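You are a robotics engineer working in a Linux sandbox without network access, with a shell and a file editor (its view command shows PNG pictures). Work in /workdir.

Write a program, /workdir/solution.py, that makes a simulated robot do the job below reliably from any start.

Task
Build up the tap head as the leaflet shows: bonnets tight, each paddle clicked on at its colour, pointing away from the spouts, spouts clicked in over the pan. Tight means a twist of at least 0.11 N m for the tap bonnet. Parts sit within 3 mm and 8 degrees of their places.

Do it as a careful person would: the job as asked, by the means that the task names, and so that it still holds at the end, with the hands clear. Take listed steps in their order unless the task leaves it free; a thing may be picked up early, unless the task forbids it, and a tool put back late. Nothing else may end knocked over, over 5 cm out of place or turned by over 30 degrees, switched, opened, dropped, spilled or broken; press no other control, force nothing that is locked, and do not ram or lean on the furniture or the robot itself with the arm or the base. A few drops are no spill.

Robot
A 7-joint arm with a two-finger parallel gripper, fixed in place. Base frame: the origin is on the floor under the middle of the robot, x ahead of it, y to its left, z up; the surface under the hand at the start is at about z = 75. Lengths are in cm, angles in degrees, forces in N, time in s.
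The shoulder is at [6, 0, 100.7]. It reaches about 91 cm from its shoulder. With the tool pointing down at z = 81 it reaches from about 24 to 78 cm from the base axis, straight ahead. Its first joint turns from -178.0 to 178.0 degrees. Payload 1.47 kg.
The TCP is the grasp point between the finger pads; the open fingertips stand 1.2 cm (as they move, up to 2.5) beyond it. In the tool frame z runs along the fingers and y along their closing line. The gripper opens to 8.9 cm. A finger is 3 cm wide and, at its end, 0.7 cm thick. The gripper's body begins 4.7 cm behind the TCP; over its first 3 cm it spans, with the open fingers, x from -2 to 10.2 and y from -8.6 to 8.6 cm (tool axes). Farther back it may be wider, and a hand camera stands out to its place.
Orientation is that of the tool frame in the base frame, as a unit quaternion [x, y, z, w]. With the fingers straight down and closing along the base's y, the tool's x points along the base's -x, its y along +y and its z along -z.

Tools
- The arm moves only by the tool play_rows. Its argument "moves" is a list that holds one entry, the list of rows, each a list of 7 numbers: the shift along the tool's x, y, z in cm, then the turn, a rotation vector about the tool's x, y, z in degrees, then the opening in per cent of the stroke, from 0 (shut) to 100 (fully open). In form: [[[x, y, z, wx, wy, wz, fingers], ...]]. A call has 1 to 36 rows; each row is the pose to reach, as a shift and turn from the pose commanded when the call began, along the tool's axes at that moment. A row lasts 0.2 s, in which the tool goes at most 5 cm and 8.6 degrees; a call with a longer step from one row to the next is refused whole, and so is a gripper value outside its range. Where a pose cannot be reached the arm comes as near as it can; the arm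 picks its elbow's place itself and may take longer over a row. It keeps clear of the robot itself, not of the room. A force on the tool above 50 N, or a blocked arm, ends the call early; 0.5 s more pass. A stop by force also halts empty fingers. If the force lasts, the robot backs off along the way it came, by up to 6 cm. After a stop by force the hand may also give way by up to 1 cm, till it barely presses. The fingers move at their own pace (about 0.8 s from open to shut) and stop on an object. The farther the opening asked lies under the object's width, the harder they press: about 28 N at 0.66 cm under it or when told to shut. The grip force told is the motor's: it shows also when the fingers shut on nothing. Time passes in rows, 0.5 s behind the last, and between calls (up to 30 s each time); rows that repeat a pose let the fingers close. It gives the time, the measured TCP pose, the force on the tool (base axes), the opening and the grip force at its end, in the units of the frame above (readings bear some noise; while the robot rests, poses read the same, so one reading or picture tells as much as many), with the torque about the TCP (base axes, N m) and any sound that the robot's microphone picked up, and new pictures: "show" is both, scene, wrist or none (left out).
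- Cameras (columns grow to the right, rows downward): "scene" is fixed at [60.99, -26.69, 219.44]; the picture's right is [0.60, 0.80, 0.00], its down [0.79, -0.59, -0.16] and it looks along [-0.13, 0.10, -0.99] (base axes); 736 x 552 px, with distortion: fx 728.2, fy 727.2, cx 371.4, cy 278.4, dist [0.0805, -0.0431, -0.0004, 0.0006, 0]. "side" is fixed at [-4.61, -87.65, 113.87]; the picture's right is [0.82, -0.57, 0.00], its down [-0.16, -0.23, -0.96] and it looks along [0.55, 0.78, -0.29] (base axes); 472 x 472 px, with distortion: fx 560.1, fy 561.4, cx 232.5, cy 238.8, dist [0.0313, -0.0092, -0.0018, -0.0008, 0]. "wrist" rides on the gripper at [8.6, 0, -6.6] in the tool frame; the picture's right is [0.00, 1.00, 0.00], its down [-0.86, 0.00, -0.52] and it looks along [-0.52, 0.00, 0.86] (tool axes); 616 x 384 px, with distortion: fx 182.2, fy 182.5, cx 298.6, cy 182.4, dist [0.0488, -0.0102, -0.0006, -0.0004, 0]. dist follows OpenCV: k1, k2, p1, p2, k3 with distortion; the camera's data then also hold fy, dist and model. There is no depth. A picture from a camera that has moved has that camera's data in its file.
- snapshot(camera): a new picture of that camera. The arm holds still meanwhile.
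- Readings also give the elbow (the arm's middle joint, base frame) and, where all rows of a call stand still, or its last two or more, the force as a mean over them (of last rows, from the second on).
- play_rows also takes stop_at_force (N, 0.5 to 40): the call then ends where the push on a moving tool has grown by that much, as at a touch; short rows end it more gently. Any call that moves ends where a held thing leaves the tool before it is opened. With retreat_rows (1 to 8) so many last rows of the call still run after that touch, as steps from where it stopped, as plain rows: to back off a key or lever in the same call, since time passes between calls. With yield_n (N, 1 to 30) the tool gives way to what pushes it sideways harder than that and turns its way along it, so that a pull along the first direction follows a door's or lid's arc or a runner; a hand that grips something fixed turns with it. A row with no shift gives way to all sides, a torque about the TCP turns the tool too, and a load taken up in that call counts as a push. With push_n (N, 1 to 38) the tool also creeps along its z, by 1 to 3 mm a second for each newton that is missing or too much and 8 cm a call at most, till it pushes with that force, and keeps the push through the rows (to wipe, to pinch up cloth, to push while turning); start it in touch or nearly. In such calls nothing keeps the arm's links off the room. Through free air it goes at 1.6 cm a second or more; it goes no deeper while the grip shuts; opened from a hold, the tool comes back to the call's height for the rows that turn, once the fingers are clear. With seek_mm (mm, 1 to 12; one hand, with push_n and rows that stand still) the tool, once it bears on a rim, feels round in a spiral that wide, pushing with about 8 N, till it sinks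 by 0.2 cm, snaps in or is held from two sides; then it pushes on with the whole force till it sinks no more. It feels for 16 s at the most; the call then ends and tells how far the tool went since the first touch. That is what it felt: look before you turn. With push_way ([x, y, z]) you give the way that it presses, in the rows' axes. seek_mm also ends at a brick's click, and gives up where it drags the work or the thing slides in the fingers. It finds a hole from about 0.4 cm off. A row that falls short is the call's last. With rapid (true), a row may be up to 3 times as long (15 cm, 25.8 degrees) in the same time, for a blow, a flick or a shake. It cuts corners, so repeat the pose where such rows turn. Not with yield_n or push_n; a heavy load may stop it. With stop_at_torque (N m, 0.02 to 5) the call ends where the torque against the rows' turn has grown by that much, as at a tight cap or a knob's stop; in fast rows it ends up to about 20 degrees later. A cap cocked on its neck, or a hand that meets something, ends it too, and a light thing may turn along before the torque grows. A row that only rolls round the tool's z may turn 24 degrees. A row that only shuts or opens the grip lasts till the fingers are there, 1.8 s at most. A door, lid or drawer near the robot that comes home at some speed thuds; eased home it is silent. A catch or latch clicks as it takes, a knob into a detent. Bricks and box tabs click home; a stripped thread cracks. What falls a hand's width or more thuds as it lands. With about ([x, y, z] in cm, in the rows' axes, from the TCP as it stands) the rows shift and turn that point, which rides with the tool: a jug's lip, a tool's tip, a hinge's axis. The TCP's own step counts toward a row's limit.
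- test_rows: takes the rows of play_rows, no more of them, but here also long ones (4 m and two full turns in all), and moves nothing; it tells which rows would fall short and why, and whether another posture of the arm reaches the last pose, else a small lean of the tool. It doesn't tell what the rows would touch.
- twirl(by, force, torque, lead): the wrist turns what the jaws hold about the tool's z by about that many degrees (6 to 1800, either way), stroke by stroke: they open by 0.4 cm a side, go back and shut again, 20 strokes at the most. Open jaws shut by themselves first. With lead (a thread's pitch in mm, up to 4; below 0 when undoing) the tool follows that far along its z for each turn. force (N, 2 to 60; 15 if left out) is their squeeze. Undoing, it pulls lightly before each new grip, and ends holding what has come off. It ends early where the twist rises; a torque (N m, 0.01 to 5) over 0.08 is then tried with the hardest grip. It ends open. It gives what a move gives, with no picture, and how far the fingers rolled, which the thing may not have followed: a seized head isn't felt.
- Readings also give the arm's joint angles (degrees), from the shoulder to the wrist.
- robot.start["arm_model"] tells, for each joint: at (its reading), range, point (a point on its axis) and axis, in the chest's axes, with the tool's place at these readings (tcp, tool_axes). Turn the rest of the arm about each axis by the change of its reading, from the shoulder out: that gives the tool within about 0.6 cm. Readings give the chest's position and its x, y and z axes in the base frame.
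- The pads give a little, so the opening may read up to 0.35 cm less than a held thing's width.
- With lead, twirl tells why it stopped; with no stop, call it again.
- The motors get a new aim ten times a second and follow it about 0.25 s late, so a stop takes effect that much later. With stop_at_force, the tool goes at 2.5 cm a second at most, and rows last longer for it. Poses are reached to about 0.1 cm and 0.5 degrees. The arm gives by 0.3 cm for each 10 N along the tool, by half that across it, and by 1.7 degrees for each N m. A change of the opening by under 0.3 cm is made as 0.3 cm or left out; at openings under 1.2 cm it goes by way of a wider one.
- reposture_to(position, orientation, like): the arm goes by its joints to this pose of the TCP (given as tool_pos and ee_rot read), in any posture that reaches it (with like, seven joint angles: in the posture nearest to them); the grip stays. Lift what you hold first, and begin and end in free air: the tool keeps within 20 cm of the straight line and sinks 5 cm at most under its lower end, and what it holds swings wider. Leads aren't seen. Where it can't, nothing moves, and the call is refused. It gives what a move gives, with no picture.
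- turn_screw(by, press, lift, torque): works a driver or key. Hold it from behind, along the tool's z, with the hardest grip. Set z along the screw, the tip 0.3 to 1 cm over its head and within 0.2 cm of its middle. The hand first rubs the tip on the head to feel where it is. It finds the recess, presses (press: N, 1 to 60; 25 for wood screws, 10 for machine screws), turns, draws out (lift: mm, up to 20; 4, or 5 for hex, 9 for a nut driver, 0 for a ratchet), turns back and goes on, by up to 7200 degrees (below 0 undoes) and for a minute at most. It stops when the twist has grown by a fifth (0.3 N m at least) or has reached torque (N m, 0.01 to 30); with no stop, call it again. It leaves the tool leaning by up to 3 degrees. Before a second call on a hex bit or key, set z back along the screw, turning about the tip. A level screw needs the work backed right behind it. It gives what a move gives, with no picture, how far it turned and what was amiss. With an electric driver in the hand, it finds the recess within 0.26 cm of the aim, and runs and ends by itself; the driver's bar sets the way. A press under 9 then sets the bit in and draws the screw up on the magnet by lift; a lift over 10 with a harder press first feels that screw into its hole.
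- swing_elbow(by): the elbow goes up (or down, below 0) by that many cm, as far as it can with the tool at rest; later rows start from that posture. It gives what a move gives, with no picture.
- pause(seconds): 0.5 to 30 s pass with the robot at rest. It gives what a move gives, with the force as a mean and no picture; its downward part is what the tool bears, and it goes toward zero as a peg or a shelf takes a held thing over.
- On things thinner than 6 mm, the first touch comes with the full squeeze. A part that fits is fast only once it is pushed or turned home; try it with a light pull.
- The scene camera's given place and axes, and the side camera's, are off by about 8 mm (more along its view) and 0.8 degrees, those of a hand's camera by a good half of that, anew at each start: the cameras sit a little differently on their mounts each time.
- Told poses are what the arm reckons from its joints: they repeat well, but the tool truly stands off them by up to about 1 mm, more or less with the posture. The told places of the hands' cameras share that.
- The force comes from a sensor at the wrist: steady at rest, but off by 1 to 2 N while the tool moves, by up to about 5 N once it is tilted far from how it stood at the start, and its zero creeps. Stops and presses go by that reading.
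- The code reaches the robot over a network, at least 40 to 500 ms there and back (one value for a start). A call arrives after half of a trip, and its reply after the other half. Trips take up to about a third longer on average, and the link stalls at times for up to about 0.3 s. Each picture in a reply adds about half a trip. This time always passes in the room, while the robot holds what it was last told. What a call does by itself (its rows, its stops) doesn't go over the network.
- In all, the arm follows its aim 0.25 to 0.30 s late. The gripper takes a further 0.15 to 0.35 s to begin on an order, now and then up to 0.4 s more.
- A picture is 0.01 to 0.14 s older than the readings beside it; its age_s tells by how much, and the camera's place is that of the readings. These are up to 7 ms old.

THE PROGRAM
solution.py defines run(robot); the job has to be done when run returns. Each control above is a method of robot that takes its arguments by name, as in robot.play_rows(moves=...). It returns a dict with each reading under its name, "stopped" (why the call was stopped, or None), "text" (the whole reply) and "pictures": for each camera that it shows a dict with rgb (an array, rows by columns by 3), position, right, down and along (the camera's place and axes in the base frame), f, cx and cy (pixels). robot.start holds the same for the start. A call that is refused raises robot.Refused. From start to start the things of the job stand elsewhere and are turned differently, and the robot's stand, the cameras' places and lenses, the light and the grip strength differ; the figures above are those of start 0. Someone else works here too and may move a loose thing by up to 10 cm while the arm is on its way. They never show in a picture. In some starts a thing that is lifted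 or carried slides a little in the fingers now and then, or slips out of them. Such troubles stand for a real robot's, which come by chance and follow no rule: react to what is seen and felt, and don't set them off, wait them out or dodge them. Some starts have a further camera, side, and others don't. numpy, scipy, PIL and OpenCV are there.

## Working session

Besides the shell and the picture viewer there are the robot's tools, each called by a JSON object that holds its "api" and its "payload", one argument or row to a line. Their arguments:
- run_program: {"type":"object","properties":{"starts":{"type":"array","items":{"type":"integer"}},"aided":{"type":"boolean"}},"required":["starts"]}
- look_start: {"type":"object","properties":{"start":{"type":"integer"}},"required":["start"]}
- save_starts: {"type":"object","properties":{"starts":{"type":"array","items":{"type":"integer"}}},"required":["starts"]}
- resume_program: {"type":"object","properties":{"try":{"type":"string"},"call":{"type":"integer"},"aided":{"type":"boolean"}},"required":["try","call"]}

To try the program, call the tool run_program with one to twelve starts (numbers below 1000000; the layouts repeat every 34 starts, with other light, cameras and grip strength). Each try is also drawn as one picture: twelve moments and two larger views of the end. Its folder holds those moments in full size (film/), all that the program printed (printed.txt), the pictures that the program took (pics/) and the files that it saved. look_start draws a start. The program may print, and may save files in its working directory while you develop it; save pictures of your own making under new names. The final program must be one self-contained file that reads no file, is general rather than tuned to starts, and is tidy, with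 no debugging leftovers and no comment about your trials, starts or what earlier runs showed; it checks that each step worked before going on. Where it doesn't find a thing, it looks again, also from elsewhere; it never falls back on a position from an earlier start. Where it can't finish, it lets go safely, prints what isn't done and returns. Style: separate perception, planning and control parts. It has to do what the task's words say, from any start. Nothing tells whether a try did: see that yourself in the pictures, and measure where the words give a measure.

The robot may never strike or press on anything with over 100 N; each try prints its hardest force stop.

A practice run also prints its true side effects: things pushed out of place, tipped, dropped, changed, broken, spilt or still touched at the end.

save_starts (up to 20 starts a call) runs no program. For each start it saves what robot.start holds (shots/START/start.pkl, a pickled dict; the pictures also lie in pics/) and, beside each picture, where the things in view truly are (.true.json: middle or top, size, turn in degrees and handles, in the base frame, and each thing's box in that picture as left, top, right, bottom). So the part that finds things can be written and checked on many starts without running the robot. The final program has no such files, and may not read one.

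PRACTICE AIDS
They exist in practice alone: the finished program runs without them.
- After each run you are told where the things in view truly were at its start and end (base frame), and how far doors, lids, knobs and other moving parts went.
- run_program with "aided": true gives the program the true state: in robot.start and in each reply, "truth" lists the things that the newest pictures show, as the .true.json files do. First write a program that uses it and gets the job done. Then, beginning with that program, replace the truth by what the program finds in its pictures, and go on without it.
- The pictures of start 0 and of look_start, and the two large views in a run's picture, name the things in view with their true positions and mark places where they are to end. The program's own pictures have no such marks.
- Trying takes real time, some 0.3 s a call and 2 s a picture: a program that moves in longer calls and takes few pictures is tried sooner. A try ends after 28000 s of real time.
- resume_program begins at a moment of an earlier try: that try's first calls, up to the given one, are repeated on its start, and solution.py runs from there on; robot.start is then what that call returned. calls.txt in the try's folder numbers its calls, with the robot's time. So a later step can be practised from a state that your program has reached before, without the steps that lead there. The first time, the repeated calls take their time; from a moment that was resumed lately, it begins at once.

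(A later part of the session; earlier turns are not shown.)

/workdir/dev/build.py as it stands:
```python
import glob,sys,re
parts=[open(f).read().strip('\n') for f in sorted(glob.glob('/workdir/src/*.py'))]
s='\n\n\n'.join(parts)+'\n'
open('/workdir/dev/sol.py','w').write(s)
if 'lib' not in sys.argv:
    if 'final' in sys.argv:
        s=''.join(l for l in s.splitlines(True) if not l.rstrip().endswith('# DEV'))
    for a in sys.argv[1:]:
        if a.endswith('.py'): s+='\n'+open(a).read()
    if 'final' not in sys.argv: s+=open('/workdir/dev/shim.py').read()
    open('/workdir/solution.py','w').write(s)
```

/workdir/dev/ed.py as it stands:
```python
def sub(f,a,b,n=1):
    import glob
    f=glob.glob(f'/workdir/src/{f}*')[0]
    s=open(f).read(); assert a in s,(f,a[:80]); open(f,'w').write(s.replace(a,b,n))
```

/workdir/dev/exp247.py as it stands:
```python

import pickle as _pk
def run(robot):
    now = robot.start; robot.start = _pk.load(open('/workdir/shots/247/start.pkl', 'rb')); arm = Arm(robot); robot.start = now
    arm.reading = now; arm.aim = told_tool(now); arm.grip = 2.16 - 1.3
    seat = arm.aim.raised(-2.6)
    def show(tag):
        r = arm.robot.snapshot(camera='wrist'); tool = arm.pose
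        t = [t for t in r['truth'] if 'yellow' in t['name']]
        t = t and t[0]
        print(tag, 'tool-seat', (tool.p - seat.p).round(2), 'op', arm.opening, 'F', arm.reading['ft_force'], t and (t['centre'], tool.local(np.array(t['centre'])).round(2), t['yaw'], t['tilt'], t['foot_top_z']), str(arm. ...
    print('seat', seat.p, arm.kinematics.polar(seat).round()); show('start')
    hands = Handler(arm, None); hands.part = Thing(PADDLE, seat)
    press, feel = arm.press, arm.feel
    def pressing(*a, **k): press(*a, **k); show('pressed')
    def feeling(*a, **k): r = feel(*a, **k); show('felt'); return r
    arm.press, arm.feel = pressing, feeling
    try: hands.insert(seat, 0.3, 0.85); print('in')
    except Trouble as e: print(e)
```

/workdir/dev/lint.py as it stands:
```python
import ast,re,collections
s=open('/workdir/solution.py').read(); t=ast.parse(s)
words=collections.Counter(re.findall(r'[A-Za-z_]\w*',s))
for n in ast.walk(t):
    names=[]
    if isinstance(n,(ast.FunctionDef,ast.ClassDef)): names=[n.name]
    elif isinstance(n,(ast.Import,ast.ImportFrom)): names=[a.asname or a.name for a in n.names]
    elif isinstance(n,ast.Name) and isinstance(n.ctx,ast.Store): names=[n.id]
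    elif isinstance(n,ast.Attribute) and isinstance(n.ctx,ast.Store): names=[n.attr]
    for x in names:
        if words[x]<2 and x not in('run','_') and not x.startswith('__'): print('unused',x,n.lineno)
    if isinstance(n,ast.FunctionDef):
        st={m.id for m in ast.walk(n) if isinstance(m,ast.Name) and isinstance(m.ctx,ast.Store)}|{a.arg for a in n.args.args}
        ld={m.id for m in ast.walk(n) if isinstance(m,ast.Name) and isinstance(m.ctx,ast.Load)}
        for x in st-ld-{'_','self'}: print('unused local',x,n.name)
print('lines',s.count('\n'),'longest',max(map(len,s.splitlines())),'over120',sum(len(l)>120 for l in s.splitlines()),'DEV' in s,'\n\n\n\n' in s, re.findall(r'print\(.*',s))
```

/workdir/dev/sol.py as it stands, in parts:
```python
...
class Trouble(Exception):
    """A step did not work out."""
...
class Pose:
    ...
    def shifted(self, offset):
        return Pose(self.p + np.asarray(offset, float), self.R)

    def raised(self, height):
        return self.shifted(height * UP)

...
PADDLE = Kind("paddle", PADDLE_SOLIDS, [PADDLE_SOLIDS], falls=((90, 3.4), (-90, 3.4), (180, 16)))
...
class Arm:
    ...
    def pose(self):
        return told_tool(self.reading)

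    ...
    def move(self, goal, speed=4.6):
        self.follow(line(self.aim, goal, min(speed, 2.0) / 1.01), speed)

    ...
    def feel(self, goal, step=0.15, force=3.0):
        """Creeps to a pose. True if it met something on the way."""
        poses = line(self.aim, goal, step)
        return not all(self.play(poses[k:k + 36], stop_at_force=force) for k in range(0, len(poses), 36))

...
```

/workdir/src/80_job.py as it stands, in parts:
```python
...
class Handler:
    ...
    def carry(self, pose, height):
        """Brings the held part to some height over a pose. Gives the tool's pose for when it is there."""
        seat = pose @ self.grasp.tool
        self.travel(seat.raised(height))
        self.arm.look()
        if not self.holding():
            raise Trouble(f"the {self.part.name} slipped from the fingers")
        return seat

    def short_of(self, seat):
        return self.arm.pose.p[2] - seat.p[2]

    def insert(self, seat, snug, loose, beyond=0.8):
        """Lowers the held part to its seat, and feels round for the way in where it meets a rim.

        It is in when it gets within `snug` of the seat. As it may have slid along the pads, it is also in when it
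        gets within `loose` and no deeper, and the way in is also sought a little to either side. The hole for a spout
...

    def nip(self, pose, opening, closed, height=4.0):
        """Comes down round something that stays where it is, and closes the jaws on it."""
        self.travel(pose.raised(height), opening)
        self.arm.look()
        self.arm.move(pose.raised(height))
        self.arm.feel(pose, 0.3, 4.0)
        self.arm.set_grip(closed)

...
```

```bash
cd /workdir; sed -n 1,120p src/55_plan.py
```

```text
# =============================================================================
# Planning: free space, grasps and routes
# =============================================================================

def skin(solids, spacing):
    """Points spread over the surface of some convex solids."""
    points = []
    for solid in solids:
        lattice = box(*(np.linspace(a, b, 2 + int((b - a) / spacing)) for a, b in zip(solid.min(0), solid.max(0))))
        faces = ConvexHull(solid).equations
        depth = (lattice @ faces[:, :3].T + faces[:, 3]).max(1)
        points += [solid, lattice[(depth < 1e-6) & (depth > -0.4 * spacing)]]
    return np.vstack(points)


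@lru_cache(maxsize=None)
def hand_points(opening):
    """Points on the fingers, and on the rest of the hand, in the tool frame."""
    solids = finger_solids(opening)
    return skin(solids[0:3] + solids[4:7], 0.6), skin([solids[3], solids[7]] + HAND_BODY, 1.5)


class Space(Grid):
    """How high things stand on the bench, and how far points stay from them."""
    MARGINS = np.array([0.0, 0.2, 0.4, 0.8, 1.4, 2.2])
    COLUMN = 12.0                                # radius kept free round the robot's own column

    def __init__(self, stock, shoulder, without):
        super().__init__(stock.head)
        self.shoulder = shoulder
        self.heights = np.zeros(self.SHAPE, np.float32)
        solids = [solid for thing in stock.things if thing is not without for solid in thing.solids]
        for solid in sorted(solids, key=lambda solid: solid[:, 2].max()):
            hull = cv2.convexHull(np.round(self.cells(solid) * 16).astype(np.int32))
            cv2.fillConvexPoly(self.heights, hull, float(solid[:, 2].max() - self.frame.p[2]), shift=4)
        own = self.cover(without.solids if without else [], 1.2)
        self.heights = np.maximum(self.heights, stock.unknown * ~own)
        self.grown = [cv2.dilate(self.heights, disc(2 * round(margin / self.STEP) + 1)) for margin in self.MARGINS]

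    def room(self, points, floor=-np.inf, coarse=True):
        """How far the nearest of some points stays from all that rises over a floor."""
        cells = np.round(self.cells(points)).astype(int)
        index = tuple(np.clip(cells[..., 1 - k], 0, self.SHAPE[k] - 1) for k in (0, 1))
        room = np.full(points.shape[:-1], -1.0)
        for margin, grown in list(zip(self.MARGINS, self.grown))[3 * coarse:]:
            tops = grown[index] + self.frame.p[2]
            room = np.maximum(room, np.minimum(np.where(tops > floor + 0.1, points[..., 2] - tops, 9.0), margin + 0.1))
        column = np.linalg.norm((points - self.shoulder)[..., :2], axis=-1) - self.COLUMN
        return np.minimum(room, np.where(points[..., 2] < self.shoulder[2] - 8, column, 9.0)).min(-1)

    def free_spots(self):
        """Places on the bench, inside the station, with nothing near."""
        free = cv2.distanceTransform((self.heights < 0.2).astype(np.uint8), cv2.DIST_L2, 5) * self.STEP
        spots = [self.frame.at([x, y, 0]) for x in np.arange(-16, 14, 2.0) for y in np.arange(-36, 37, 2.0)]
        return [(spot, float(lookup(free, self.cells(spot[None]))[0])) for spot in spots
                if 36 < np.linalg.norm((spot - self.shoulder)[:2]) < 62]


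@dataclass(frozen=True)
class Hold:
    """A way to take a part, told in the level frame that it rests in."""
    width: float                                 # between the pads
    squeeze: float                               # how far under its width the jaws are sent
    edge: tuple                                  # best and greatest height at which the pads' edge meets it
    yaws: tuple                                  # headings of the tool
    pitches: tuple
    offsets: tuple = (0.0,)                      # of the part from the middle of the pads
    at: tuple = (0, 0, 0)                        # the point of the part that it is taken at
    slack: tuple = (0,)                          # turns that the closing jaws may give it
    gaps: tuple = (1.6, 0.7)                     # how much wider than the part the jaws are on the way down
    tip_to: float = None                         # the pitch at which it is set down, if the hand is to tip it over


ALL_ROUND = tuple(range(0, 360, 10))
LEANS = (0, 12, -12, 24, 36, 48)
OFF_MIDDLE = (0.0, 0.5, -0.5, 0.9, -0.9)
UNHOOK = Pose.flat(0, 0, -3.0)                   # draws the fingers out of a spout's arch or a grille's slots


def paddle_lying(tipping_yaws, hub_width, lever_width):
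    """By its ends, to tip it over; or by its hub, its ends or its lever, to lay it down elsewhere."""
    return [Hold(5.83, 0.7, (0.12, 0.45), tipping_yaws, (0, -8, 8), (-0.6, -0.3), at=(1.83, 0, 0.95), tip_to=62),
            Hold(hub_width, 0.7, (0.3, 1.0), (0, 180), LEANS, OFF_MIDDLE, at=(0, 0, 0.95)),
            Hold(5.83, 0.7, (0.12, 0.6), (90, 270), LEANS + (-24,), OFF_MIDDLE, at=(1.83, 0, 0.6)),
            Hold(lever_width, 0.7, (0.15, 0.7), (0, 180), LEANS + (-24,), OFF_MIDDLE, at=(3.6, 0, 0.7))]


def grille_on_edge(yaw):
    """By its tab, to stand it up or to set it down elsewhere."""
    return [Hold(0.6, 0.6, (1.65, 2.5), (yaw,), (62,), at=(0, 0, 2.2), tip_to=-4),
            Hold(0.6, 0.6, (2.4, 2.8), (yaw,), (0, 15, 30), (1.2,), at=(0, 0, 2.6))]


def spout_lying(side):
    """By its leg, to stand it up; or by its collar, its arch or its whole width, to lay it down elsewhere."""
    return [Hold(1.0, 1.0, (0.12, 0.3), (-90 * side,), (62, 55), (-1.5,), at=(0, 0, 3.5), tip_to=-28),
            Hold(1.6, 1.0, (0.15, 0.55), (90, 270), (0, 15, -15), OFF_MIDDLE[:3], at=(0, 0, 1.9))] \
        + [Hold(1.5, 1.5, (0.12, 0.45), (90 - side * angle, 270 - side * angle), (0, 15, -15), at=arch_point(angle, 2.75))
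           for angle in (45, 90, 135)] \
        + [Hold(7.0, 0.9, (0.12, 0.45), (90, 270), (0, 15, -15), OFF_MIDDLE[:3], at=(-3.0, 0, 4.3))]


HOLDS = {                                        # for each rest; only the very first hold serves to fit the part
    PAN: [[Hold(5.6, 1.3, (1.0, 1.4), (90, 270), (0, 10, -10)),
           Hold(5.6, 1.3, (1.65, 1.65), (90, 270), (0,), gaps=(0.6,))]],
    GRILLE: [[Hold(0.6, 0.6, (1.9, 2.4), (0, 180), (0, 10, -10, 20, -20)),
              Hold(4.7, 0.7, (0.5, 1.2), (90, 270), (0, 10, -10))], grille_on_edge(0), grille_on_edge(180),
             [Hold(0.4, 0.4, (2.15, 2.6), (0, 180), (-28,), tip_to=67),
              Hold(0.4, 0.4, (1.9, 2.4), (0, 180), (0, 10, -10, 20, -20))]],
    PLUNGER: [[Hold(0.6, 0.6, (2.6, 3.2), ALL_ROUND, LEANS, OFF_MIDDLE)],
              [Hold(0.6, 0.6, (0.08, 0.15), (90,), (-16, -10, -22), (1.5,), at=(0, 0, 4.1), tip_to=70),
               Hold(1.6, 0.5, (0.15, 0.6), (90, 270), LEANS, OFF_MIDDLE + (1.3, -1.3), at=(0, 0, 0.5)),
               Hold(0.6, 0.6, (0.1, 0.36), (90, 270), LEANS, (0.0, 1.4, -1.4), at=(0, 0, 2.8)),
               Hold(4.65, 0.6, (0.1, 0.35), (0, 180), LEANS, (0.0, 1.2, -1.2), at=(0, 0, 2.3))]],
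    SPRING: [[Hold(1.4, 0.7, (0.7, 1.1), ALL_ROUND, LEANS, OFF_MIDDLE + (1.15, -1.15))],
             [Hold(1.4, 0.7, (0.12, 0.45), (90, 270), (0,), (-1.0, -0.6), at=(0, 0, 0.75), tip_to=62),
              Hold(1.4, 0.7, (0.12, 0.55), (90, 270), LEANS, OFF_MIDDLE + (1.3, -1.3), at=(0, 0, 0.75)),
              Hold(1.5, 0.7, (0.3, 1.05), (0, 180), LEANS, OFF_MIDDLE + (1.2, -1.2), at=(0, 0, 0.75)),
              Hold(1.95, 0.9, (0.2, 0.8), (20, 45, 70, 110, 135, 160, 200, 225, 250, 290, 315, 340), LEANS, OFF_MIDDLE,
                   at=(0, 0, 0.75))]],
```

```bash
cd /workdir; cat > /tmp/ps.py <<'E'
import glob,re,collections
n=0;s=0
for f in sorted(glob.glob('/workdir/runs/0[2-4]*/out.txt')):
    L=open(f).read().splitlines(); cur=None; buf=[]
    for l in L+['fitting x']:
        if re.match(r'(fitting|clicking|tighten|clearing|centring)',l):
            if cur and 'paddle' in cur and cur.startswith('fitting'):
                n+=1
                if any('seek' in b for b in buf):
                    s+=1; print(f.split('/')[-2], ' | '.join(b.strip()[:70] for b in buf if re.match(r'\s*(down|seek|While)',b))[:420])
            cur=l;buf=[]
        else: buf.append(l)
print(n,s)
E
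python /tmp/ps.py
```

```text
0 0
```

```bash
cd /workdir; ls runs/041_start238 runs/030_start200; sed -i 's#/out.txt#/printed.txt#' /tmp/ps.py; python /tmp/ps.py; head -c 600 runs/030_start200/printed.txt
```

```text
runs/030_start200:
calib.pkl
calls.txt
film
film.png
log.pkl
out.txt
pics
printed.txt
solution.py

runs/041_start238:
calib.pkl
calls.txt
film
film.png
log.pkl
out.txt
pics
printed.txt
solution.py
trace_0163.pkl
trace_0339.pkl
0 0
real 527 cpu 28 | [475] The tap head is built up.
```

```bash
cd /workdir; head -c 1500 runs/030_start200/out.txt; grep -c . runs/*/out.txt | tail -5; grep -n -A6 "paddle" runs/030_start200/out.txt | head -40
```

```text
[40] clearing the pocket
[50] fitting the pan
[52]    ends 0.58 0.64
[52]   seen pan 0.58 [-0.06  0.12] [41.24 18.65 74.94]
[55]    ends 0.56 0.71
[55]   seen pan 0.56 [ 0.03 -0.01] [41.27 18.65 74.94]
[57]   took pan 0 0 5.61 27.3 [ 40.  28.  78.  -0.   0. 233.]
[64]   down True -0.01
[70]   fitted pan 0.79 [-0.14 -0.09  0.  ] 0.0
[70] fitting the grille
[72]    ends 0.61 0.73
[72]   seen grille 0.61 [-0.19 -0.18] [ 41.73 -28.87  74.94]
[80]    ends 0.51 0.68
[80]   seen grille 0.51 [0.01 0.01] [ 41.74 -28.86  74.94]
[82]   took grille 0 0 0.59 26.9 [ 46. -39.  79.   0.   0. 222.]
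[88]   down True 0.02
[94]   fitted grille 0.78 [-0.05 -0.09  0.  ] 0.0
[94] centring the grille
[96]   fitted grille 0.78 [ 0.   -0.09  0.  ] -0.4
[96] fitting the plunger of the red valve
[98]   seen plunger 0.51 [ 0.01 -0.05] [74.78  4.04 74.94]
[101]   seen plunger 0.41 [0.01 0.  ] [74.79  4.04 74.94]
[103]   took plunger 0 0 0.56 27.1 [ 69.   3.  80.  -0.   0. 239.]
[109]   down True 0.03
[114] fitting the plunger of the yellow valve
[116]   seen plunger 0.55 [ 0.06 -0.12] [67.99 32.55 74.94]
[119]   seen plunger 0.42 [0.   0.01] [67.99 32.56 74.94]
[121]   took plunger 0 0 0.56 26.7 [ 70.  28.  80.   0.   0. 184.]
[127]   down True -0.02
[132] fitting the plunger of the blue valve
[134]   seen plunger 0.62 [0.02 0.02] [48.57 12.72 74.94]
[137]   seen plunger 0.43 [ 0.01 -0.  ] [48.57 12.72 74.94]
[139]   took plunger 0 0 0.56 26.9 [ 44.  17.  80.  -0.  -0. 183.]
[145]   down True 2.15
[146]  runs/041_start243/out.txt:186
runs/042_start242/out.txt:13
runs/045_start247/out.txt:23
runs/046_start247/out.txt:51
runs/047_start247/out.txt:20
79:[311] fitting the red paddle
80:[314]   seen red paddle 0.71 [-0.06 -0.03] [ 49.23 -32.68  74.94]
81:[317]   seen red paddle 0.67 [ 0.   -0.01] [ 49.23 -32.69  74.94]
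82:[319]   took red paddle 0 0 2.17 28.7 [ 54. -37.  78.   0.   0.  93.]
83-[326]   down True 0.12
84:[332]   fitted red paddle 0.76 [0. 0. 0.] -0.2
85:[332] clicking the red paddle on
86:[334]   fitted red paddle 0.77 [0. 0. 0.] -0.3
87-[338]   top 0.16
88-[339]   pressed ['heard: snap'] [-0.01  0.11  4.35] [-2.3, 0.0, 32.6]
89-[340]   eased [ 0.67 -0.06  4.45] [0.5, 0.2, 0.9]
90:[341] fitting the yellow paddle
91:[344]   seen yellow paddle 0.84 [-0.01 -0.12] [ 57.38 -25.88  74.94]
92:[347]   seen yellow paddle 0.71 [-0.03  0.02] [ 57.35 -25.86  74.94]
93:[349]   took yellow paddle 0 0 2.17 27.5 [ 58. -27.  78.  -2.  12. 191.]
94-[355]   down True 0.11
95:[360]   fitted yellow paddle 0.82 [0. 0. 0.] 0.0
96:[360] clicking the yellow paddle on
97:[362]   fitted yellow paddle 0.81 [0. 0. 0.] -0.3
98-[366]   top 0.16
99-[367]   pressed ['heard: snap'] [-0.02 -0.05  4.36] [-1.9, 0.1, 32.1]
100-[368]   eased [ 0.67 -0.12  4.47] [0.4, 0.4, 1.2]
101:[369] fitting the blue paddle
102:[372]   seen blue paddle 0.83 [-0.17 -0.05] [ 73.29 -33.7   74.94]
103:[376]   seen blue paddle 0.82 [ 0.05 -0.  ] [ 73.33 -33.71  74.94]
104:[378]   took blue paddle 0 0 2.17 28.1 [ 75. -26.  78.  -4. -11. 342.]
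105-[384]   down True 0.17
106:[389]   fitted blue paddle 0.77 [0. 0. 0.] 0.4
107:[389] clicking the blue paddle on
108:[391]   fitted blue paddle 0.77 [0. 0. 0.] 0.1
109-[395]   top 0.15
110-[396]   pressed ['heard: snap'] [-0.03  0.04  4.36] [0.3, 0.6, 30.9]
111-[397]   eased [0.67 0.05 4.47] [0.3, 0.3, 0.9]
112-[398] fitting the spout of the red valve
113-[401]   seen spout 0.41 [-0.01 -0.1 ] [ 54.6  -14.92  75.44]
114-[404]   seen spout 0.46 [-0.02  0.01] [ 54.59 -14.92  75.44]
```

```bash
cd /workdir; cat > /tmp/ps.py <<'E'
import glob,re,collections
n=0;s=0
for f in sorted(glob.glob('/workdir/runs/0[2-4]*/out.txt')):
    L=[re.sub(r'^\[\d+\] ','',l) for l in open(f).read().splitlines()]; cur=None; buf=[]
    for l in L+['fitting x']:
        if re.match(r'(fitting|clicking|tighten|clearing|centring)',l):
            if cur and 'paddle' in cur and cur.startswith('fitting'):
                n+=1
                if any('seek' in b for b in buf):
                    s+=1; print(f.split('/')[-2], ' | '.join(b.strip()[:60] for b in buf if re.match(r'\s*(down|seek|While)',b))[:330])
            cur=l;buf=[]
        else: buf.append(l)
print(n,s)
E
python /tmp/ps.py; cat runs/045_start247/out.txt | cut -c1-260
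```

```text
022_start136 down True 0.38 | seek [-0.08  0.05  0.23] stopped in row 4: it sank and bears
022_start136 down True 1.19 | seek [0.05 0.01 0.07] stopped in row 4: it sank and bears ag
022_start137 down True 1.31 | seek [0.01 0.03 0.16] stopped in row 4: it sank and bears ag
022_start138 down True 0.31 | seek [-0.04 -0.05  0.19] stopped in row 4: it sank and bears
022_start138 down True 1.38 | seek [0.2  0.1  0.16] stopped in row 4: it sank and bears ag
022_start140 down True 1.09 | seek [-0.05 -0.01  0.09] stopped in row 4: it sank and bears
022_start142 down True 1.19 | seek [-0.07 -0.06  0.18] stopped in row 4: it sank and bears
022_start143 down True 1.28 | seek [0.02 0.12 0.12] stopped in row 4: it sank and bears ag
023_start145 down True 1.43 | seek [-0.02 -0.05  0.18] stopped in row 4: it sank and bears
023_start153 down True 1.15 | seek [-0.1  -0.1   0.18] stopped in row 4: it sank and bears
023_start156 down True 0.89 | seek [ 0.1  -0.03  0.11] stopped in row 4: it sank and bears
023_start156 down True 1.26 | seek [-0.01 -0.03  0.14] stopped in row 4: it sank and bears
023_start158 down True 1.25 | seek [-0.1  -0.01  0.17] stopped in row 4: it sank and bears
023_start159 down True 0.31 | seek [0.23 0.05 0.16] stopped in row 4: it sank and bears ag
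023_start159 down True 1.21 | seek [0.13 0.07 0.16] stopped in row 4: it sank and bears ag
023_start162 down True 1.22 | seek [-0.17 -0.01  0.14] stopped in row 4: it sank and bears
023_start165 down True 1.42 | seek [-0.05  0.04  0.18] stopped in row 4: it sank and bears
023_start165 down True 0.37 | seek [ 0.02 -0.06  0.2 ] None
026_start172 down True 1.93 | seek [ 0.53 -0.02  1.05] stopped in row 4: it sank and bears | down True 1.04 | seek [ 0.2  -0.14  0.67] stopped in row 4: it sank and bears | down True 0.66 | seek [ 0.04 -0.18  0.56] stopped in row 4: it sank and bears
026_start172 down True 1.26 | seek [0.09 0.   0.08] stopped in row 4: it sank and bears ag
026_start172 down True 0.33 | seek [-0.18 -0.02  0.21] stopped in row 4: it sank and bears
026_start174 down True 0.35 | seek [0.03 0.05 0.21] stopped in row 4: it sank and bears ag
027_start178 down True 0.35 | seek [ 0.   -0.02  0.2 ] stopped in row 4: it sank and bears
027_start178 down True 1.19 | seek [0.01 0.12 0.07] stopped in row 4: it sank and bears ag | While fitting the blue paddle: no free way for the arm
027_start179 down True 1.25 | seek [ 0.05 -0.04  0.13] stopped in row 4: it sank and bears
028_start187 down True 1.25 | seek [-0.07  0.01  0.18] stopped in row 4: it sank and bears
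028_start188 down True 1.27 | seek [-0.05 -0.06  0.15] stopped in row 4: it sank and bears
028_start189 down True 1.16 | seek [ 0.05 -0.09  0.2 ] stopped in row 4: it sank and bears
028_start190 down True 0.3 | seek [ 0.04 -0.09  0.14] stopped in row 4: it sank and bears
030_start201 down True 1.17 | seek [ 0.07 -0.09  0.12] stopped in row 4: it sank and bears
030_start206 down True 1.81 | seek [ 0.48 -0.18  0.87] stopped in row 4: it sank and bears | down True 0.86 | seek [ 0.35 -0.23  0.65] stopped in row 4: it sank and bears | down True 0.64 | seek [ 0.29 -0.15  0.59] None
030_start206 down True 1.87 | seek [0.29 0.08 1.01] stopped in row 4: it sank and bears ag | down True 0.98 | seek [0.13 0.11 0.63] None | down True 0.6 | seek [ 0.08 -0.06  0.54] None
030_start207 down True 1.2 | seek [0.03 0.06 0.14] stopped in row 4: it sank and bears ag
032_start107 down True 0.35 | seek [-0.07 -0.15  0.16] stopped in row 4: it sank and bears
032_start116 down True 1.26 | seek [-0.04 -0.03  0.18] stopped in row 4: it sank and bears
032_start158 down True 1.45 | seek [ 0.51 -0.11  0.81] stopped in row 4: it sank and bears | down True 0.77 | seek [ 0.48 -0.18  0.67] stopped in row 4: it sank and bears | While fitting the red paddle: the red paddle does not show a | down True 0.16
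032_start186 down True 1.01 | seek [-0.08 -0.04  0.02] stopped in row 4: it sank and bears
032_start210 down True 1.25 | seek [-0.   -0.07  0.2 ] stopped in row 4: it sank and bears
033_start139 down True 1.23 | seek [ 0.   -0.06  0.2 ] None
033_start153 down True 0.39 | seek [-0.11  0.03  0.13] stopped in row 4: it sank and bears
033_start175 down True 1.43 | seek [0.18 0.2  0.27] stopped in row 4: it sank and bears ag
033_start175 down True 0.34 | seek [-0.04 -0.14  0.15] stopped in row 4: it sank and bears
033_start185 down True 1.26 | seek [ 0.18 -0.04  0.19] stopped in row 4: it sank and bears
033_start210 down True 1.29 | seek [-0.05 -0.08  0.24] stopped in row 4: it sank and bears
034_start216 down True 0.31 | seek [-0.22 -0.03  0.15] stopped in row 4: it sank and bears
034_start218 While fitting the yellow paddle: INJECTED drop at [ -5. -17. | down True 1.31 | seek [0.1  0.07 1.23] None | down True 1.17 | seek [-1.12 -0.37  1.08] None | down True 1.26 | seek [ 1.31  0.63 -0.08] stopped in row 4: it sank and bears | While fitting the yellow paddle: the yellow paddle does not  | While fitting the yellow padd
034_start223 down True 1.23 | seek [-0.08  0.08  0.22] stopped in row 4: it sank and bears
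038_start231 down 1.2 | seek [ 0.03 -0.02  0.21] stopped in row 4: it sank and bears
040_start188 down 2.01 | seek [ 0.27 -0.01  1.24] stopped in row 4: it sank and bears | down 1.25 | seek [-0.23 -0.1   0.62] stopped in row 4: it sank and bears | down 0.62 | seek [-0.28 -0.09  0.62] stopped in row 4: it sank and bears
040_start210 down 2.15 | seek [0.39 0.06 1.18] stopped in row 4: it sank and bears ag | down 1.17 | seek [ 0.14 -0.21  0.91] stopped in row 4: it sank and bears | down 0.77 | seek [-0.08 -0.14  0.66] stopped in row 4: it sank and bears
040_start232 down 0.36 | seek [-0.02 -0.09  0.2 ] stopped in row 4: it sank and bears
040_start233 down 1.18 | seek [0.04 0.07 0.11] stopped in row 4: it sank and bears ag
041_start238 down 1.27 | seek [-0.09  0.    0.19] stopped in row 4: it sank and bears
041_start240 down 2.03 | seek [ 0.48 -0.15  1.2 ] stopped in row 4: it sank and bears | down 1.19 | seek [ 0.08 -0.06  0.65] stopped in row 4: it sank and bears | down 0.65 | seek [ 0.02 -0.09  0.68] stopped in row 4: it sank and bears
220 54
[0] seat [55.37  1.06 85.6 ] [ 49.   1.  86.   0.   0. 179.]
[1] start tool-seat [0.  0.  2.6] op 2.2 F [-0.1, -0.6, -0.3] ([56.7, 1.1, 84.9], array([ 1.34, -0.02,  3.3 ]), -91.0, 29, [82.6, 87.2]) None
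[3] felt tool-seat [0.08 0.   2.38] op 2.2 F [0.0, -0.7, 0.3] ([56.8, 1.1, 84.7], array([ 1.36, -0.02,  3.28]), -91.0, 29, [82.4, 86.9]) stopped in row 5: the force on the tool changed by as much as was asked; the commanded pose now lies on the ro
[3]   down 2.38
[5] pressed tool-seat [ 0.93 -0.23  1.71] op 2.2 F [-0.4, -0.6, 1.3] ([57.8, 0.9, 84.2], array([ 1.5 , -0.05,  3.11]), -90.0, 21, [82.3, 86.2]) stopped in row 4: it sank and bears again, or is held from two sides; the commanded pose is now the measured o
[5]   seek [ 0.93 -0.23  1.71] stopped in row 4: it sank and bears again, or is held from two sides; 
[7] felt tool-seat [ 0.94 -0.21  1.71] op 2.2 F [0.0, -0.4, 0.9] ([57.8, 0.9, 84.2], array([ 1.49, -0.03,  3.11]), -90.0, 21, [82.2, 86.2]) stopped in row 3: the force on the tool changed by as much as was asked; the commanded pose now lies on the ro
[7]   down 1.71
[9] pressed tool-seat [0.46 0.09 1.23] op 2.2 F [0.4, -1.4, 0.8] ([57.4, 1.2, 83.9], array([ 1.55, -0.06,  2.94]), -90.0, 16, [82.2, 85.6]) stopped in row 4: it sank and bears again, or is held from two sides; the commanded pose is now the measured o
[9]   seek [0.46 0.09 1.23] stopped in row 4: it sank and bears again, or is held from two sides; 
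[11] felt tool-seat [0.48 0.09 1.2 ] op 2.2 F [0.5, -1.3, 0.0] ([57.5, 1.2, 83.9], array([ 1.63, -0.06,  2.91]), -90.0, 16, [82.2, 85.6]) stopped in row 3: the force on the tool changed by as much as was asked; the commanded pose now lies on the ro
[11]   down 1.2
[13] pressed tool-seat [ 0.16 -0.13  0.96] op 2.2 F [0.4, -0.4, 0.1] ([57.3, 0.9, 84.0], array([1.72, 0.04, 2.59]), -89.0, 6, [82.7, 85.2]) stopped in row 4: it sank and bears again, or is held from two sides; the commanded pose is now the measured o
[13]   seek [ 0.16 -0.13  0.96] stopped in row 4: it sank and bears again, or is held from two sides; 
[17] felt tool-seat [-0.41 -0.07  2.09] op 2.2 F [0.0, -0.4, 0.6] ([56.7, 1.1, 85.0], array([ 1.75, -0.09,  2.69]), -89.0, 7, [83.7, 86.3]) stopped in row 7: the force on the tool changed by as much as was asked; the commanded pose now lies on the ro
[17]   down 2.09
[19] pressed tool-seat [ 0.17 -0.11  0.74] op 2.16 F [0.1, 0.1, 0.8] ([57.3, 1.0, 83.9], array([ 1.75, -0.01,  2.45]), -89.0, 1, [82.9, 84.9]) stopped in row 4: it sank and bears again, or is held from two sides; the commanded pose is now the measured o
[19]   seek [ 0.17 -0.11  0.74] stopped in row 4: it sank and bears again, or is held from two sides; 
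[21] felt tool-seat [ 0.2  -0.1   0.74] op 2.16 F [0.3, -0.6, 0.6] ([57.4, 1.0, 83.9], array([1.81, 0.  , 2.45]), -89.0, 1, [82.9, 84.9]) stopped in row 3: the force on the tool changed by as much as was asked; the commanded pose now lies on the ro
[21]   down 0.74
[23] pressed tool-seat [ 0.1  -0.13  0.74] op 2.16 F [0.9, 0.5, 1.0] ([57.3, 1.0, 84.0], array([ 1.77, -0.01,  2.38]), -89.0, 2, [82.9, 85.0]) stopped in row 4: it sank and bears again, or is held from two sides; the commanded pose is now the measured o
[23]   seek [ 0.1  -0.13  0.74] stopped in row 4: it sank and bears again, or is held from two sides; 
[23] in
```

```bash
cd /workdir; cat > /tmp/e.py <<'E'
from ed import sub
sub('80','''                    raise Trouble(f"the {self.part.name} slipped from the fingers")
                stuck = before - self.short_of(seat) < 0.15
                walls = "held from two sides" in str(self.arm.reading["stopped"])
                if self.short_of(seat) < (loose if stuck and (walls or not spout) else snug) \\
                        or spout and walls and 0.9 < before - self.short_of(seat) < 1.5 and self.short_of(seat) < 1.5:
                    return
                if stuck:
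''','''                    raise Trouble(f"the {self.part.name} slipped from the fingers")
                stuck = before - self.short_of(seat) < 0.15
                walls = "held from two sides" in str(self.arm.reading["stopped"])
                if self.short_of(seat) < (loose if stuck and (walls or not spout) else snug) \\
                        or spout and walls and 0.9 < before - self.short_of(seat) < 1.5 and self.short_of(seat) < 1.5:
                    if self.part.kind is not PADDLE or self.on_stem(seat, along_pads):
                        return
                    break
                if stuck:
''')
sub('80','''    def nip(self, pose, opening, closed, height=4.0):
''','''    def on_stem(self, seat, way):
        """Whether a paddle has its stem inside it. Unless it came down right at its seat, that is felt to both sides."""
        if np.linalg.norm(self.arm.pose.p - seat.p) < 0.4:
            return True
        lifted = self.arm.aim.raised(0.15)
        self.arm.move(lifted)
        for side in (1, -1):
            met = self.arm.feel(lifted.shifted(0.7 * side * way), 0.06, 3.0)
            print("  side", met, (self.arm.pose.p - lifted.p).round(2))  # DEV
            self.arm.move(lifted, 0.3)
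            if not met:
                return False
        self.arm.feel(lifted.raised(-0.5))
        return True

    def nip(self, pose, opening, closed, height=4.0):
''')
E
dev/py /tmp/e.py; python dev/build.py dev/exp247.py
```

```text
(no output)
```

{"api": "resume_program", "payload": {
  "try": "043_start247",
  "call": 357,
  "aided": true
}}

```text
start 247: the program ran to its end; ended at 980 s after 18 calls; force stops 0; side effects: taps lever warm is still touched; picture: runs/048_start247/film.png
truly, at the start (base frame, cm): drip pan middle [30.9, 19.9, 76.0], turned -96.0 degrees; drip grille middle [30.2, -14.1, 76.6], turned -86.0 degrees; tap plunger middle [38.8, 15.4, 77.3], turned -26.0 degrees; tap spring middle [37.6, 7.9, 75.7], turned 64.0 degrees; tap plunger middle [57.7, 16.5, 77.3], turned 123.0 degrees; tap spring middle [34.3, 0.5, 75.7], turned 151.0 degrees; tap plunger middle [51.6, 35.8, 77.3], turned -4.0 degrees; tap spring middle [38.5, 11.6, 75.7], turned -68.0 degrees; tap bonnet middle [39.7, 29.7, 75.9], turned 126.0 degrees; red tap paddle middle [33.3, -41.3, 76.0], turned 40.0 degrees; spout middle [41.1, -22.4, 79.3], turned -3.0 degrees; tap bonnet middle [50.5, 30.1, 75.9], turned -136.0 degrees; yellow tap paddle middle [46.6, -34.0, 76.0], turned 66.0 degrees; spout middle [47.1, -22.7, 79.3], turned -3.0 degrees; tap bonnet middle [70.5, 26.0, 75.9], turned -77.0 degrees; blue tap paddle middle [56.6, -34.1, 76.0], turned 149.0 degrees
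truly, at the end (base frame, cm): drip pan middle [45.2, 0.9, 76.6], turned -90.0 degrees; drip grille middle [45.1, 0.9, 77.6], turned -90.0 degrees; tap plunger middle [55.5, 1.0, 81.9], turned -59.0 degrees; tap plunger middle [55.6, -7.5, 81.9], turned 30.0 degrees; tap bonnet middle [55.5, 9.5, 81.9], turned 106.0 degrees; red tap paddle middle [57.3, 9.5, 83.8], turned -90.0 degrees; spout middle [41.1, -22.4, 79.3], turned -3.0 degrees; tap bonnet middle [55.5, 1.0, 81.9], turned -171.0 degrees; yellow tap paddle middle [57.3, 1.0, 83.9], turned -89.0 degrees; spout middle [47.1, -22.7, 79.3], turned -3.0 degrees; tap bonnet middle [55.5, -7.5, 81.9], turned -83.0 degrees; blue tap paddle middle [56.6, -34.1, 76.0], turned 149.0 degrees; spout middle [53.1, -23.1, 79.3], turned -3.0 degrees; leaflet middle [78.0, -2.2, 88.3], turned -102.0 degrees; spout holder middle [47.2, -19.7, 75.9], turned -93.0 degrees; spring holder middle [48.7, 22.5, 75.8], turned -90.0 degrees
real 28 cpu 1 | [18] in
```

```bash
cd /workdir; cat runs/048_start247/out.txt | cut -c1-170; cat > dev/exp247b.py <<'E'
exec(open('/workdir/dev/exp247.py').read().replace("seat = arm.aim.raised(-2.6)","seat = arm.aim.raised(-2.6).shifted(np.array([1.4,0,0]))"))
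E
python - <<'E'
s=open('/workdir/dev/exp247.py').read().replace("seat = arm.aim.raised(-2.6)","seat = arm.aim.raised(-2.6).shifted(np.array([1.5,0,0]))")
open('/workdir/dev/exp247b.py','w').write(s)
E
python dev/build.py dev/exp247b.py
```

```text
[0] seat [55.37  1.06 85.6 ] [ 49.   1.  86.   0.   0. 179.]
[1] start tool-seat [0.  0.  2.6] op 2.2 F [-0.1, -0.6, -0.3] ([56.7, 1.1, 84.9], array([ 1.34, -0.02,  3.3 ]), -91.0, 29, [82.6, 87.2]) None
[3] felt tool-seat [ 0.04 -0.01  2.41] op 2.2 F [-0.3, -0.8, 0.6] ([56.7, 1.1, 84.7], array([ 1.3 , -0.03,  3.31]), -91.0, 29, [82.4, 87.0]) stopped in row 4: the force o
[3]   down 2.41
[5] pressed tool-seat [ 0.36 -0.26  1.76] op 2.2 F [-0.3, -0.3, 5.7] ([57.5, 0.9, 84.7], array([ 1.76, -0.09,  2.67]), -90.0, 5, [83.5, 86.0]) None
[5]   seek [ 0.36 -0.26  1.76] None
[7] felt tool-seat [ 0.28 -0.14  0.87] op 2.2 F [0.7, 2.4, -0.6] ([57.4, 1.0, 83.8], array([ 1.75, -0.06,  2.67]), -90.0, 6, [82.6, 85.1]) stopped in row 6: the force on 
[7]   down 0.87
[9] pressed tool-seat [ 0.19 -0.12  0.73] op 2.2 F [0.0, 2.4, 6.7] ([57.3, 1.0, 83.9], array([ 1.74, -0.06,  2.43]), -89.0, 1, [82.9, 84.9]) None
[9]   seek [ 0.19 -0.12  0.73] None
[12] felt tool-seat [ 0.15 -0.11  0.74] op 2.2 F [1.7, 1.7, 1.6] ([57.3, 1.0, 83.9], array([ 1.77, -0.04,  2.45]), -89.0, 1, [82.9, 84.9]) stopped in row 5: the force on 
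[12]   side True [-0.04  0.01 -0.14]
[15] felt tool-seat [ 0.24 -0.09  0.75] op 2.2 F [-0.5, 2.1, 2.7] ([57.4, 1.0, 83.9], array([ 1.81, -0.04,  2.43]), -89.0, 2, [82.8, 84.9]) stopped in row 3: the force on
[15]   side True [ 0.05  0.03 -0.13]
[18] felt tool-seat [ 0.19 -0.12  0.75] op 2.2 F [0.0, 2.6, 1.0] ([57.3, 1.0, 83.9], array([ 1.73, -0.04,  2.46]), -89.0, 1, [82.9, 84.9]) stopped in row 4: the force on 
[18] in
```

{"api": "resume_program", "payload": {
  "try": "043_start247",
  "call": 357,
  "aided": true
}}

```text
start 247: the program ran to its end; ended at 1084 s after 63 calls; force stops 0; side effects: taps lever warm is still touched; picture: runs/049_start247/film.png
truly, at the start (base frame, cm): drip pan middle [30.9, 19.9, 76.0], turned -96.0 degrees; drip grille middle [30.2, -14.1, 76.6], turned -86.0 degrees; tap plunger middle [38.8, 15.4, 77.3], turned -26.0 degrees; tap spring middle [37.6, 7.9, 75.7], turned 64.0 degrees; tap plunger middle [57.7, 16.5, 77.3], turned 123.0 degrees; tap spring middle [34.3, 0.5, 75.7], turned 151.0 degrees; tap plunger middle [51.6, 35.8, 77.3], turned -4.0 degrees; tap spring middle [38.5, 11.6, 75.7], turned -68.0 degrees; tap bonnet middle [39.7, 29.7, 75.9], turned 126.0 degrees; red tap paddle middle [33.3, -41.3, 76.0], turned 40.0 degrees; spout middle [41.1, -22.4, 79.3], turned -3.0 degrees; tap bonnet middle [50.5, 30.1, 75.9], turned -136.0 degrees; yellow tap paddle middle [46.6, -34.0, 76.0], turned 66.0 degrees; spout middle [47.1, -22.7, 79.3], turned -3.0 degrees; tap bonnet middle [70.5, 26.0, 75.9], turned -77.0 degrees; blue tap paddle middle [56.6, -34.1, 76.0], turned 149.0 degrees
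truly, at the end (base frame, cm): drip pan middle [45.2, 0.9, 76.6], turned -90.0 degrees; drip grille middle [45.1, 0.9, 77.6], turned -90.0 degrees; tap plunger middle [55.6, 1.0, 81.9], turned -51.0 degrees; tap plunger middle [55.6, -7.5, 81.9], turned 30.0 degrees; tap bonnet middle [55.5, 9.5, 81.9], turned 106.0 degrees; red tap paddle middle [57.3, 9.5, 83.8], turned -90.0 degrees; spout middle [41.1, -22.4, 79.3], turned -3.0 degrees; tap bonnet middle [55.5, 1.0, 81.9], turned -171.0 degrees; yellow tap paddle middle [60.2, 0.6, 79.2], turned -90.0 degrees; spout middle [47.1, -22.7, 79.3], turned -3.0 degrees; tap bonnet middle [55.5, -7.5, 81.9], turned -83.0 degrees; blue tap paddle middle [56.6, -34.1, 76.0], turned 149.0 degrees; spout middle [53.1, -23.1, 79.3], turned -3.0 degrees; leaflet middle [78.0, -2.2, 88.3], turned -102.0 degrees; spout holder middle [47.2, -19.7, 75.9], turned -93.0 degrees; spring holder middle [48.7, 22.5, 75.8], turned -90.0 degrees
real 82 cpu 1 | [63] the paddle does not go in
```

```bash
cd /workdir; cat runs/049_start247/out.txt | grep -v "felt\|pressed" | cut -c1-130; grep "felt\|pressed" runs/049_start247/out.txt | cut -c1-150 | head -24
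```

```text
[0] seat [56.87  1.06 85.6 ] [ 51.   1.  86.   0.   0. 179.]
[1] start tool-seat [-1.5  0.   2.6] op 2.2 F [-0.1, -0.6, -0.3] ([56.7, 1.1, 84.9], array([ 1.34, -0.02,  3.3 ]), -91.0, 29, [82.
[4]   down 1.58
[6]   seek [0.43 0.17 1.04] stopped in row 4: it sank and bears again, or is held from two sides; 
[8]   down 1.02
[10]   seek [ 1.07 -0.01  0.27] stopped in row 4: it sank and bears again, or is held from two sides; 
[13]   side True [-0.3  -0.04  0.1 ]
[16]   side False [ 0.67  0.08 -0.14]
[21]   down 1.86
[23]   seek [-0.87  0.03  1.34] stopped in row 4: it sank and bears again, or is held from two sides; 
[25]   down 1.34
[27]   seek [-1.    0.    1.29] stopped in row 4: it sank and bears again, or is held from two sides; 
[31]   down 0.48
[33]   seek [ 0.94 -0.08  0.35] None
[36]   side True [-0.11  0.02 -0.08]
[39]   side False [ 0.72 -0.01 -0.04]
[44]   down 2.07
[46]   seek [-0.86  0.14  1.34] stopped in row 4: it sank and bears again, or is held from two sides; 
[48]   down 1.31
[50]   seek [-0.95 -0.17  1.28] stopped in row 4: it sank and bears again, or is held from two sides; 
[54]   down 0.31
[56]   seek [ 1.99 -0.49 -3.41] stopped in row 4: it sank and bears again, or is held from two sides; 
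[59]   side True [-0.25  0.    0.  ]
[62]   side False [0.65 0.02 0.  ]
[63] the paddle does not go in
[4] felt tool-seat [ 0.07 -0.02  1.58] op 2.2 F [0.2, -0.2, 0.4] ([58.2, 1.1, 83.8], array([ 1.27, -0.04,  3.38]), -91.0, 29, [81.6, 86.1]) stopped in
[6] pressed tool-seat [0.43 0.17 1.04] op 2.2 F [0.3, -0.2, 0.9] ([58.3, 1.3, 83.1], array([ 1.02, -0.01,  3.53]), -87.0, 41, [80.4, 85.7]) stopped in
[8] felt tool-seat [0.47 0.17 1.02] op 2.2 F [0.1, -0.6, 0.9] ([58.3, 1.3, 83.0], array([ 0.98, -0.02,  3.61]), -87.0, 41, [80.4, 85.7]) stopped in ro
[10] pressed tool-seat [ 1.07 -0.01  0.27] op 2.2 F [1.0, -0.5, 0.0] ([59.1, 1.1, 82.4], array([1.14, 0.01, 3.48]), -87.0, 37, [79.9, 84.9]) stopped i
[13] felt tool-seat [ 0.77 -0.05  0.52] op 2.2 F [1.2, -0.5, 0.3] ([58.8, 1.1, 82.6], array([ 1.14, -0.03,  3.53]), -87.0, 37, [80.1, 85.2]) stopped i
[16] felt tool-seat [1.74 0.07 0.28] op 2.2 F [-0.1, -0.4, -0.2] ([59.7, 1.2, 82.4], array([ 1.08, -0.02,  3.48]), -87.0, 37, [79.9, 84.9]) None
[21] felt tool-seat [-0.53  0.03  1.86] op 2.2 F [0.0, -0.5, -0.3] ([57.5, 1.1, 84.0], array([ 1.19, -0.  ,  3.45]), -89.0, 37, [81.4, 86.5]) stopped 
[23] pressed tool-seat [-0.87  0.03  1.34] op 2.16 F [1.4, -0.5, 0.6] ([57.4, 1.1, 83.7], array([ 1.37, -0.03,  3.25]), -90.0, 28, [81.5, 86.0]) stopp
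[25] felt tool-seat [-0.84  0.02  1.34] op 2.16 F [0.4, -0.8, 0.6] ([57.4, 1.1, 83.7], array([ 1.34, -0.04,  3.25]), -90.0, 28, [81.5, 85.9]) stopped 
[27] pressed tool-seat [-1.    0.    1.29] op 2.16 F [0.5, -0.7, 0.8] ([57.4, 1.1, 83.8], array([ 1.44, -0.05,  3.13]), -90.0, 22, [81.8, 85.8]) stopp
[31] felt tool-seat [0.65 0.   0.48] op 2.16 F [0.6, -0.5, 0.4] ([59.0, 1.1, 83.0], array([ 1.5 , -0.01,  3.07]), -90.0, 25, [80.9, 85.0]) stopped in 
[33] pressed tool-seat [ 0.94 -0.08  0.35] op 2.16 F [-0.5, -1.2, 3.5] ([59.2, 1.0, 82.8], array([ 1.41, -0.03,  3.14]), -91.0, 25, [80.7, 84.9]) None
[36] felt tool-seat [ 0.83 -0.06  0.42] op 2.16 F [0.3, -1.1, 1.0] ([59.1, 1.0, 82.9], array([ 1.42, -0.  ,  3.11]), -91.0, 25, [80.8, 85.0]) stopped 
[39] felt tool-seat [ 1.66 -0.09  0.46] op 2.16 F [0.0, -0.7, -0.6] ([60.0, 1.0, 82.9], array([ 1.49, -0.03,  3.15]), -91.0, 25, [80.8, 85.0]) None
[44] felt tool-seat [-1.05  0.    2.07] op 2.16 F [0.3, -0.4, 0.8] ([57.3, 1.1, 84.6], array([ 1.48, -0.04,  3.07]), -90.0, 24, [82.5, 86.6]) stopped 
[46] pressed tool-seat [-0.86  0.14  1.34] op 2.16 F [0.6, -1.0, 0.2] ([57.5, 1.2, 83.8], array([ 1.47, -0.02,  3.15]), -89.0, 24, [81.8, 85.9]) stopp
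[48] felt tool-seat [-0.8   0.11  1.31] op 2.16 F [0.5, -0.8, 0.1] ([57.5, 1.2, 83.8], array([ 1.41, -0.05,  3.12]), -89.0, 24, [81.7, 85.9]) stopped 
[50] pressed tool-seat [-0.95 -0.17  1.28] op 2.16 F [0.2, -0.3, 1.5] ([57.5, 0.9, 83.8], array([1.52, 0.01, 3.11]), -89.0, 21, [81.9, 85.8]) stopped 
[54] felt tool-seat [ 1.16 -0.01  0.31] op 2.16 F [0.2, -0.7, 0.2] ([59.5, 1.1, 82.8], array([ 1.49, -0.05,  3.1 ]), -90.0, 22, [80.8, 84.8]) stopped 
[56] pressed tool-seat [ 1.99 -0.49 -3.41] op 2.16 F [0.8, -0.6, 0.8] ([60.2, 0.6, 79.0], array([ 1.37, -0.  ,  3.18]), -90.0, 29, [76.7, 81.3]) stopp
[59] felt tool-seat [ 1.74 -0.49 -3.26] op 2.16 F [0.8, 0.1, 0.0] ([59.9, 0.6, 79.1], array([1.31, 0.  , 3.23]), -90.0, 29, [76.8, 81.4]) stopped in r
[62] felt tool-seat [ 2.64 -0.47 -3.26] op 2.16 F [0.3, -0.9, 0.4] ([60.8, 0.6, 79.1], array([ 1.32, -0.  ,  3.23]), -90.0, 30, [76.8, 81.4]) None
```

```bash
cd /workdir
python dev/build.py lib; timeout 560 dev/py dev/dry.py 2>&1 | tail -15; python dev/build.py final; python dev/lint.py; wc -l solution.py
```

```text
[30, 31] missing
022_start141 L5 (stage blue paddle[15, -20])
018_start112 L10 (stage spring[-3, 31]1)
018_start113 L11 (stage spring[-15, 11]1) | (stage spring[-22, 16]1)
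028_start187 L17 (stage yellow paddle[1, -31])
028_start189 L19 (stage spring[-9, 31]1)
017_start92 L24 (stage spring[-15, -8]1) | (stage spring[-20, 4]1)
017_start96 L28 (stage spring[-7, 15]1) | (stage spring[-20, 14]1)
lines 2814 longest 130 over120 37 False False ['print(f"While looking round: {trouble}")', 'print(f"While {what}: {trouble}")', 'print("Not done: all steps, as the tap head and its parts were not found.")', 'print("Not done: " + "; ".join(what for what, _ in left) + "." if left else "The tap head is built up.")']
2814 solution.py
```

```bash
cd /workdir; python dev/lint.py | cut -c1-120; grep -c "DEV\|pickle\|open(" solution.py; grep -n "open(" solution.py; cp solution.py dev/final_050.py; ls runs | tail -3
```

```text
lines 2814 longest 130 over120 37 False False ['print(f"While looking round: {trouble}")', 'print(f"While {what}: {troub
0
047_start247
048_start247
049_start247
```

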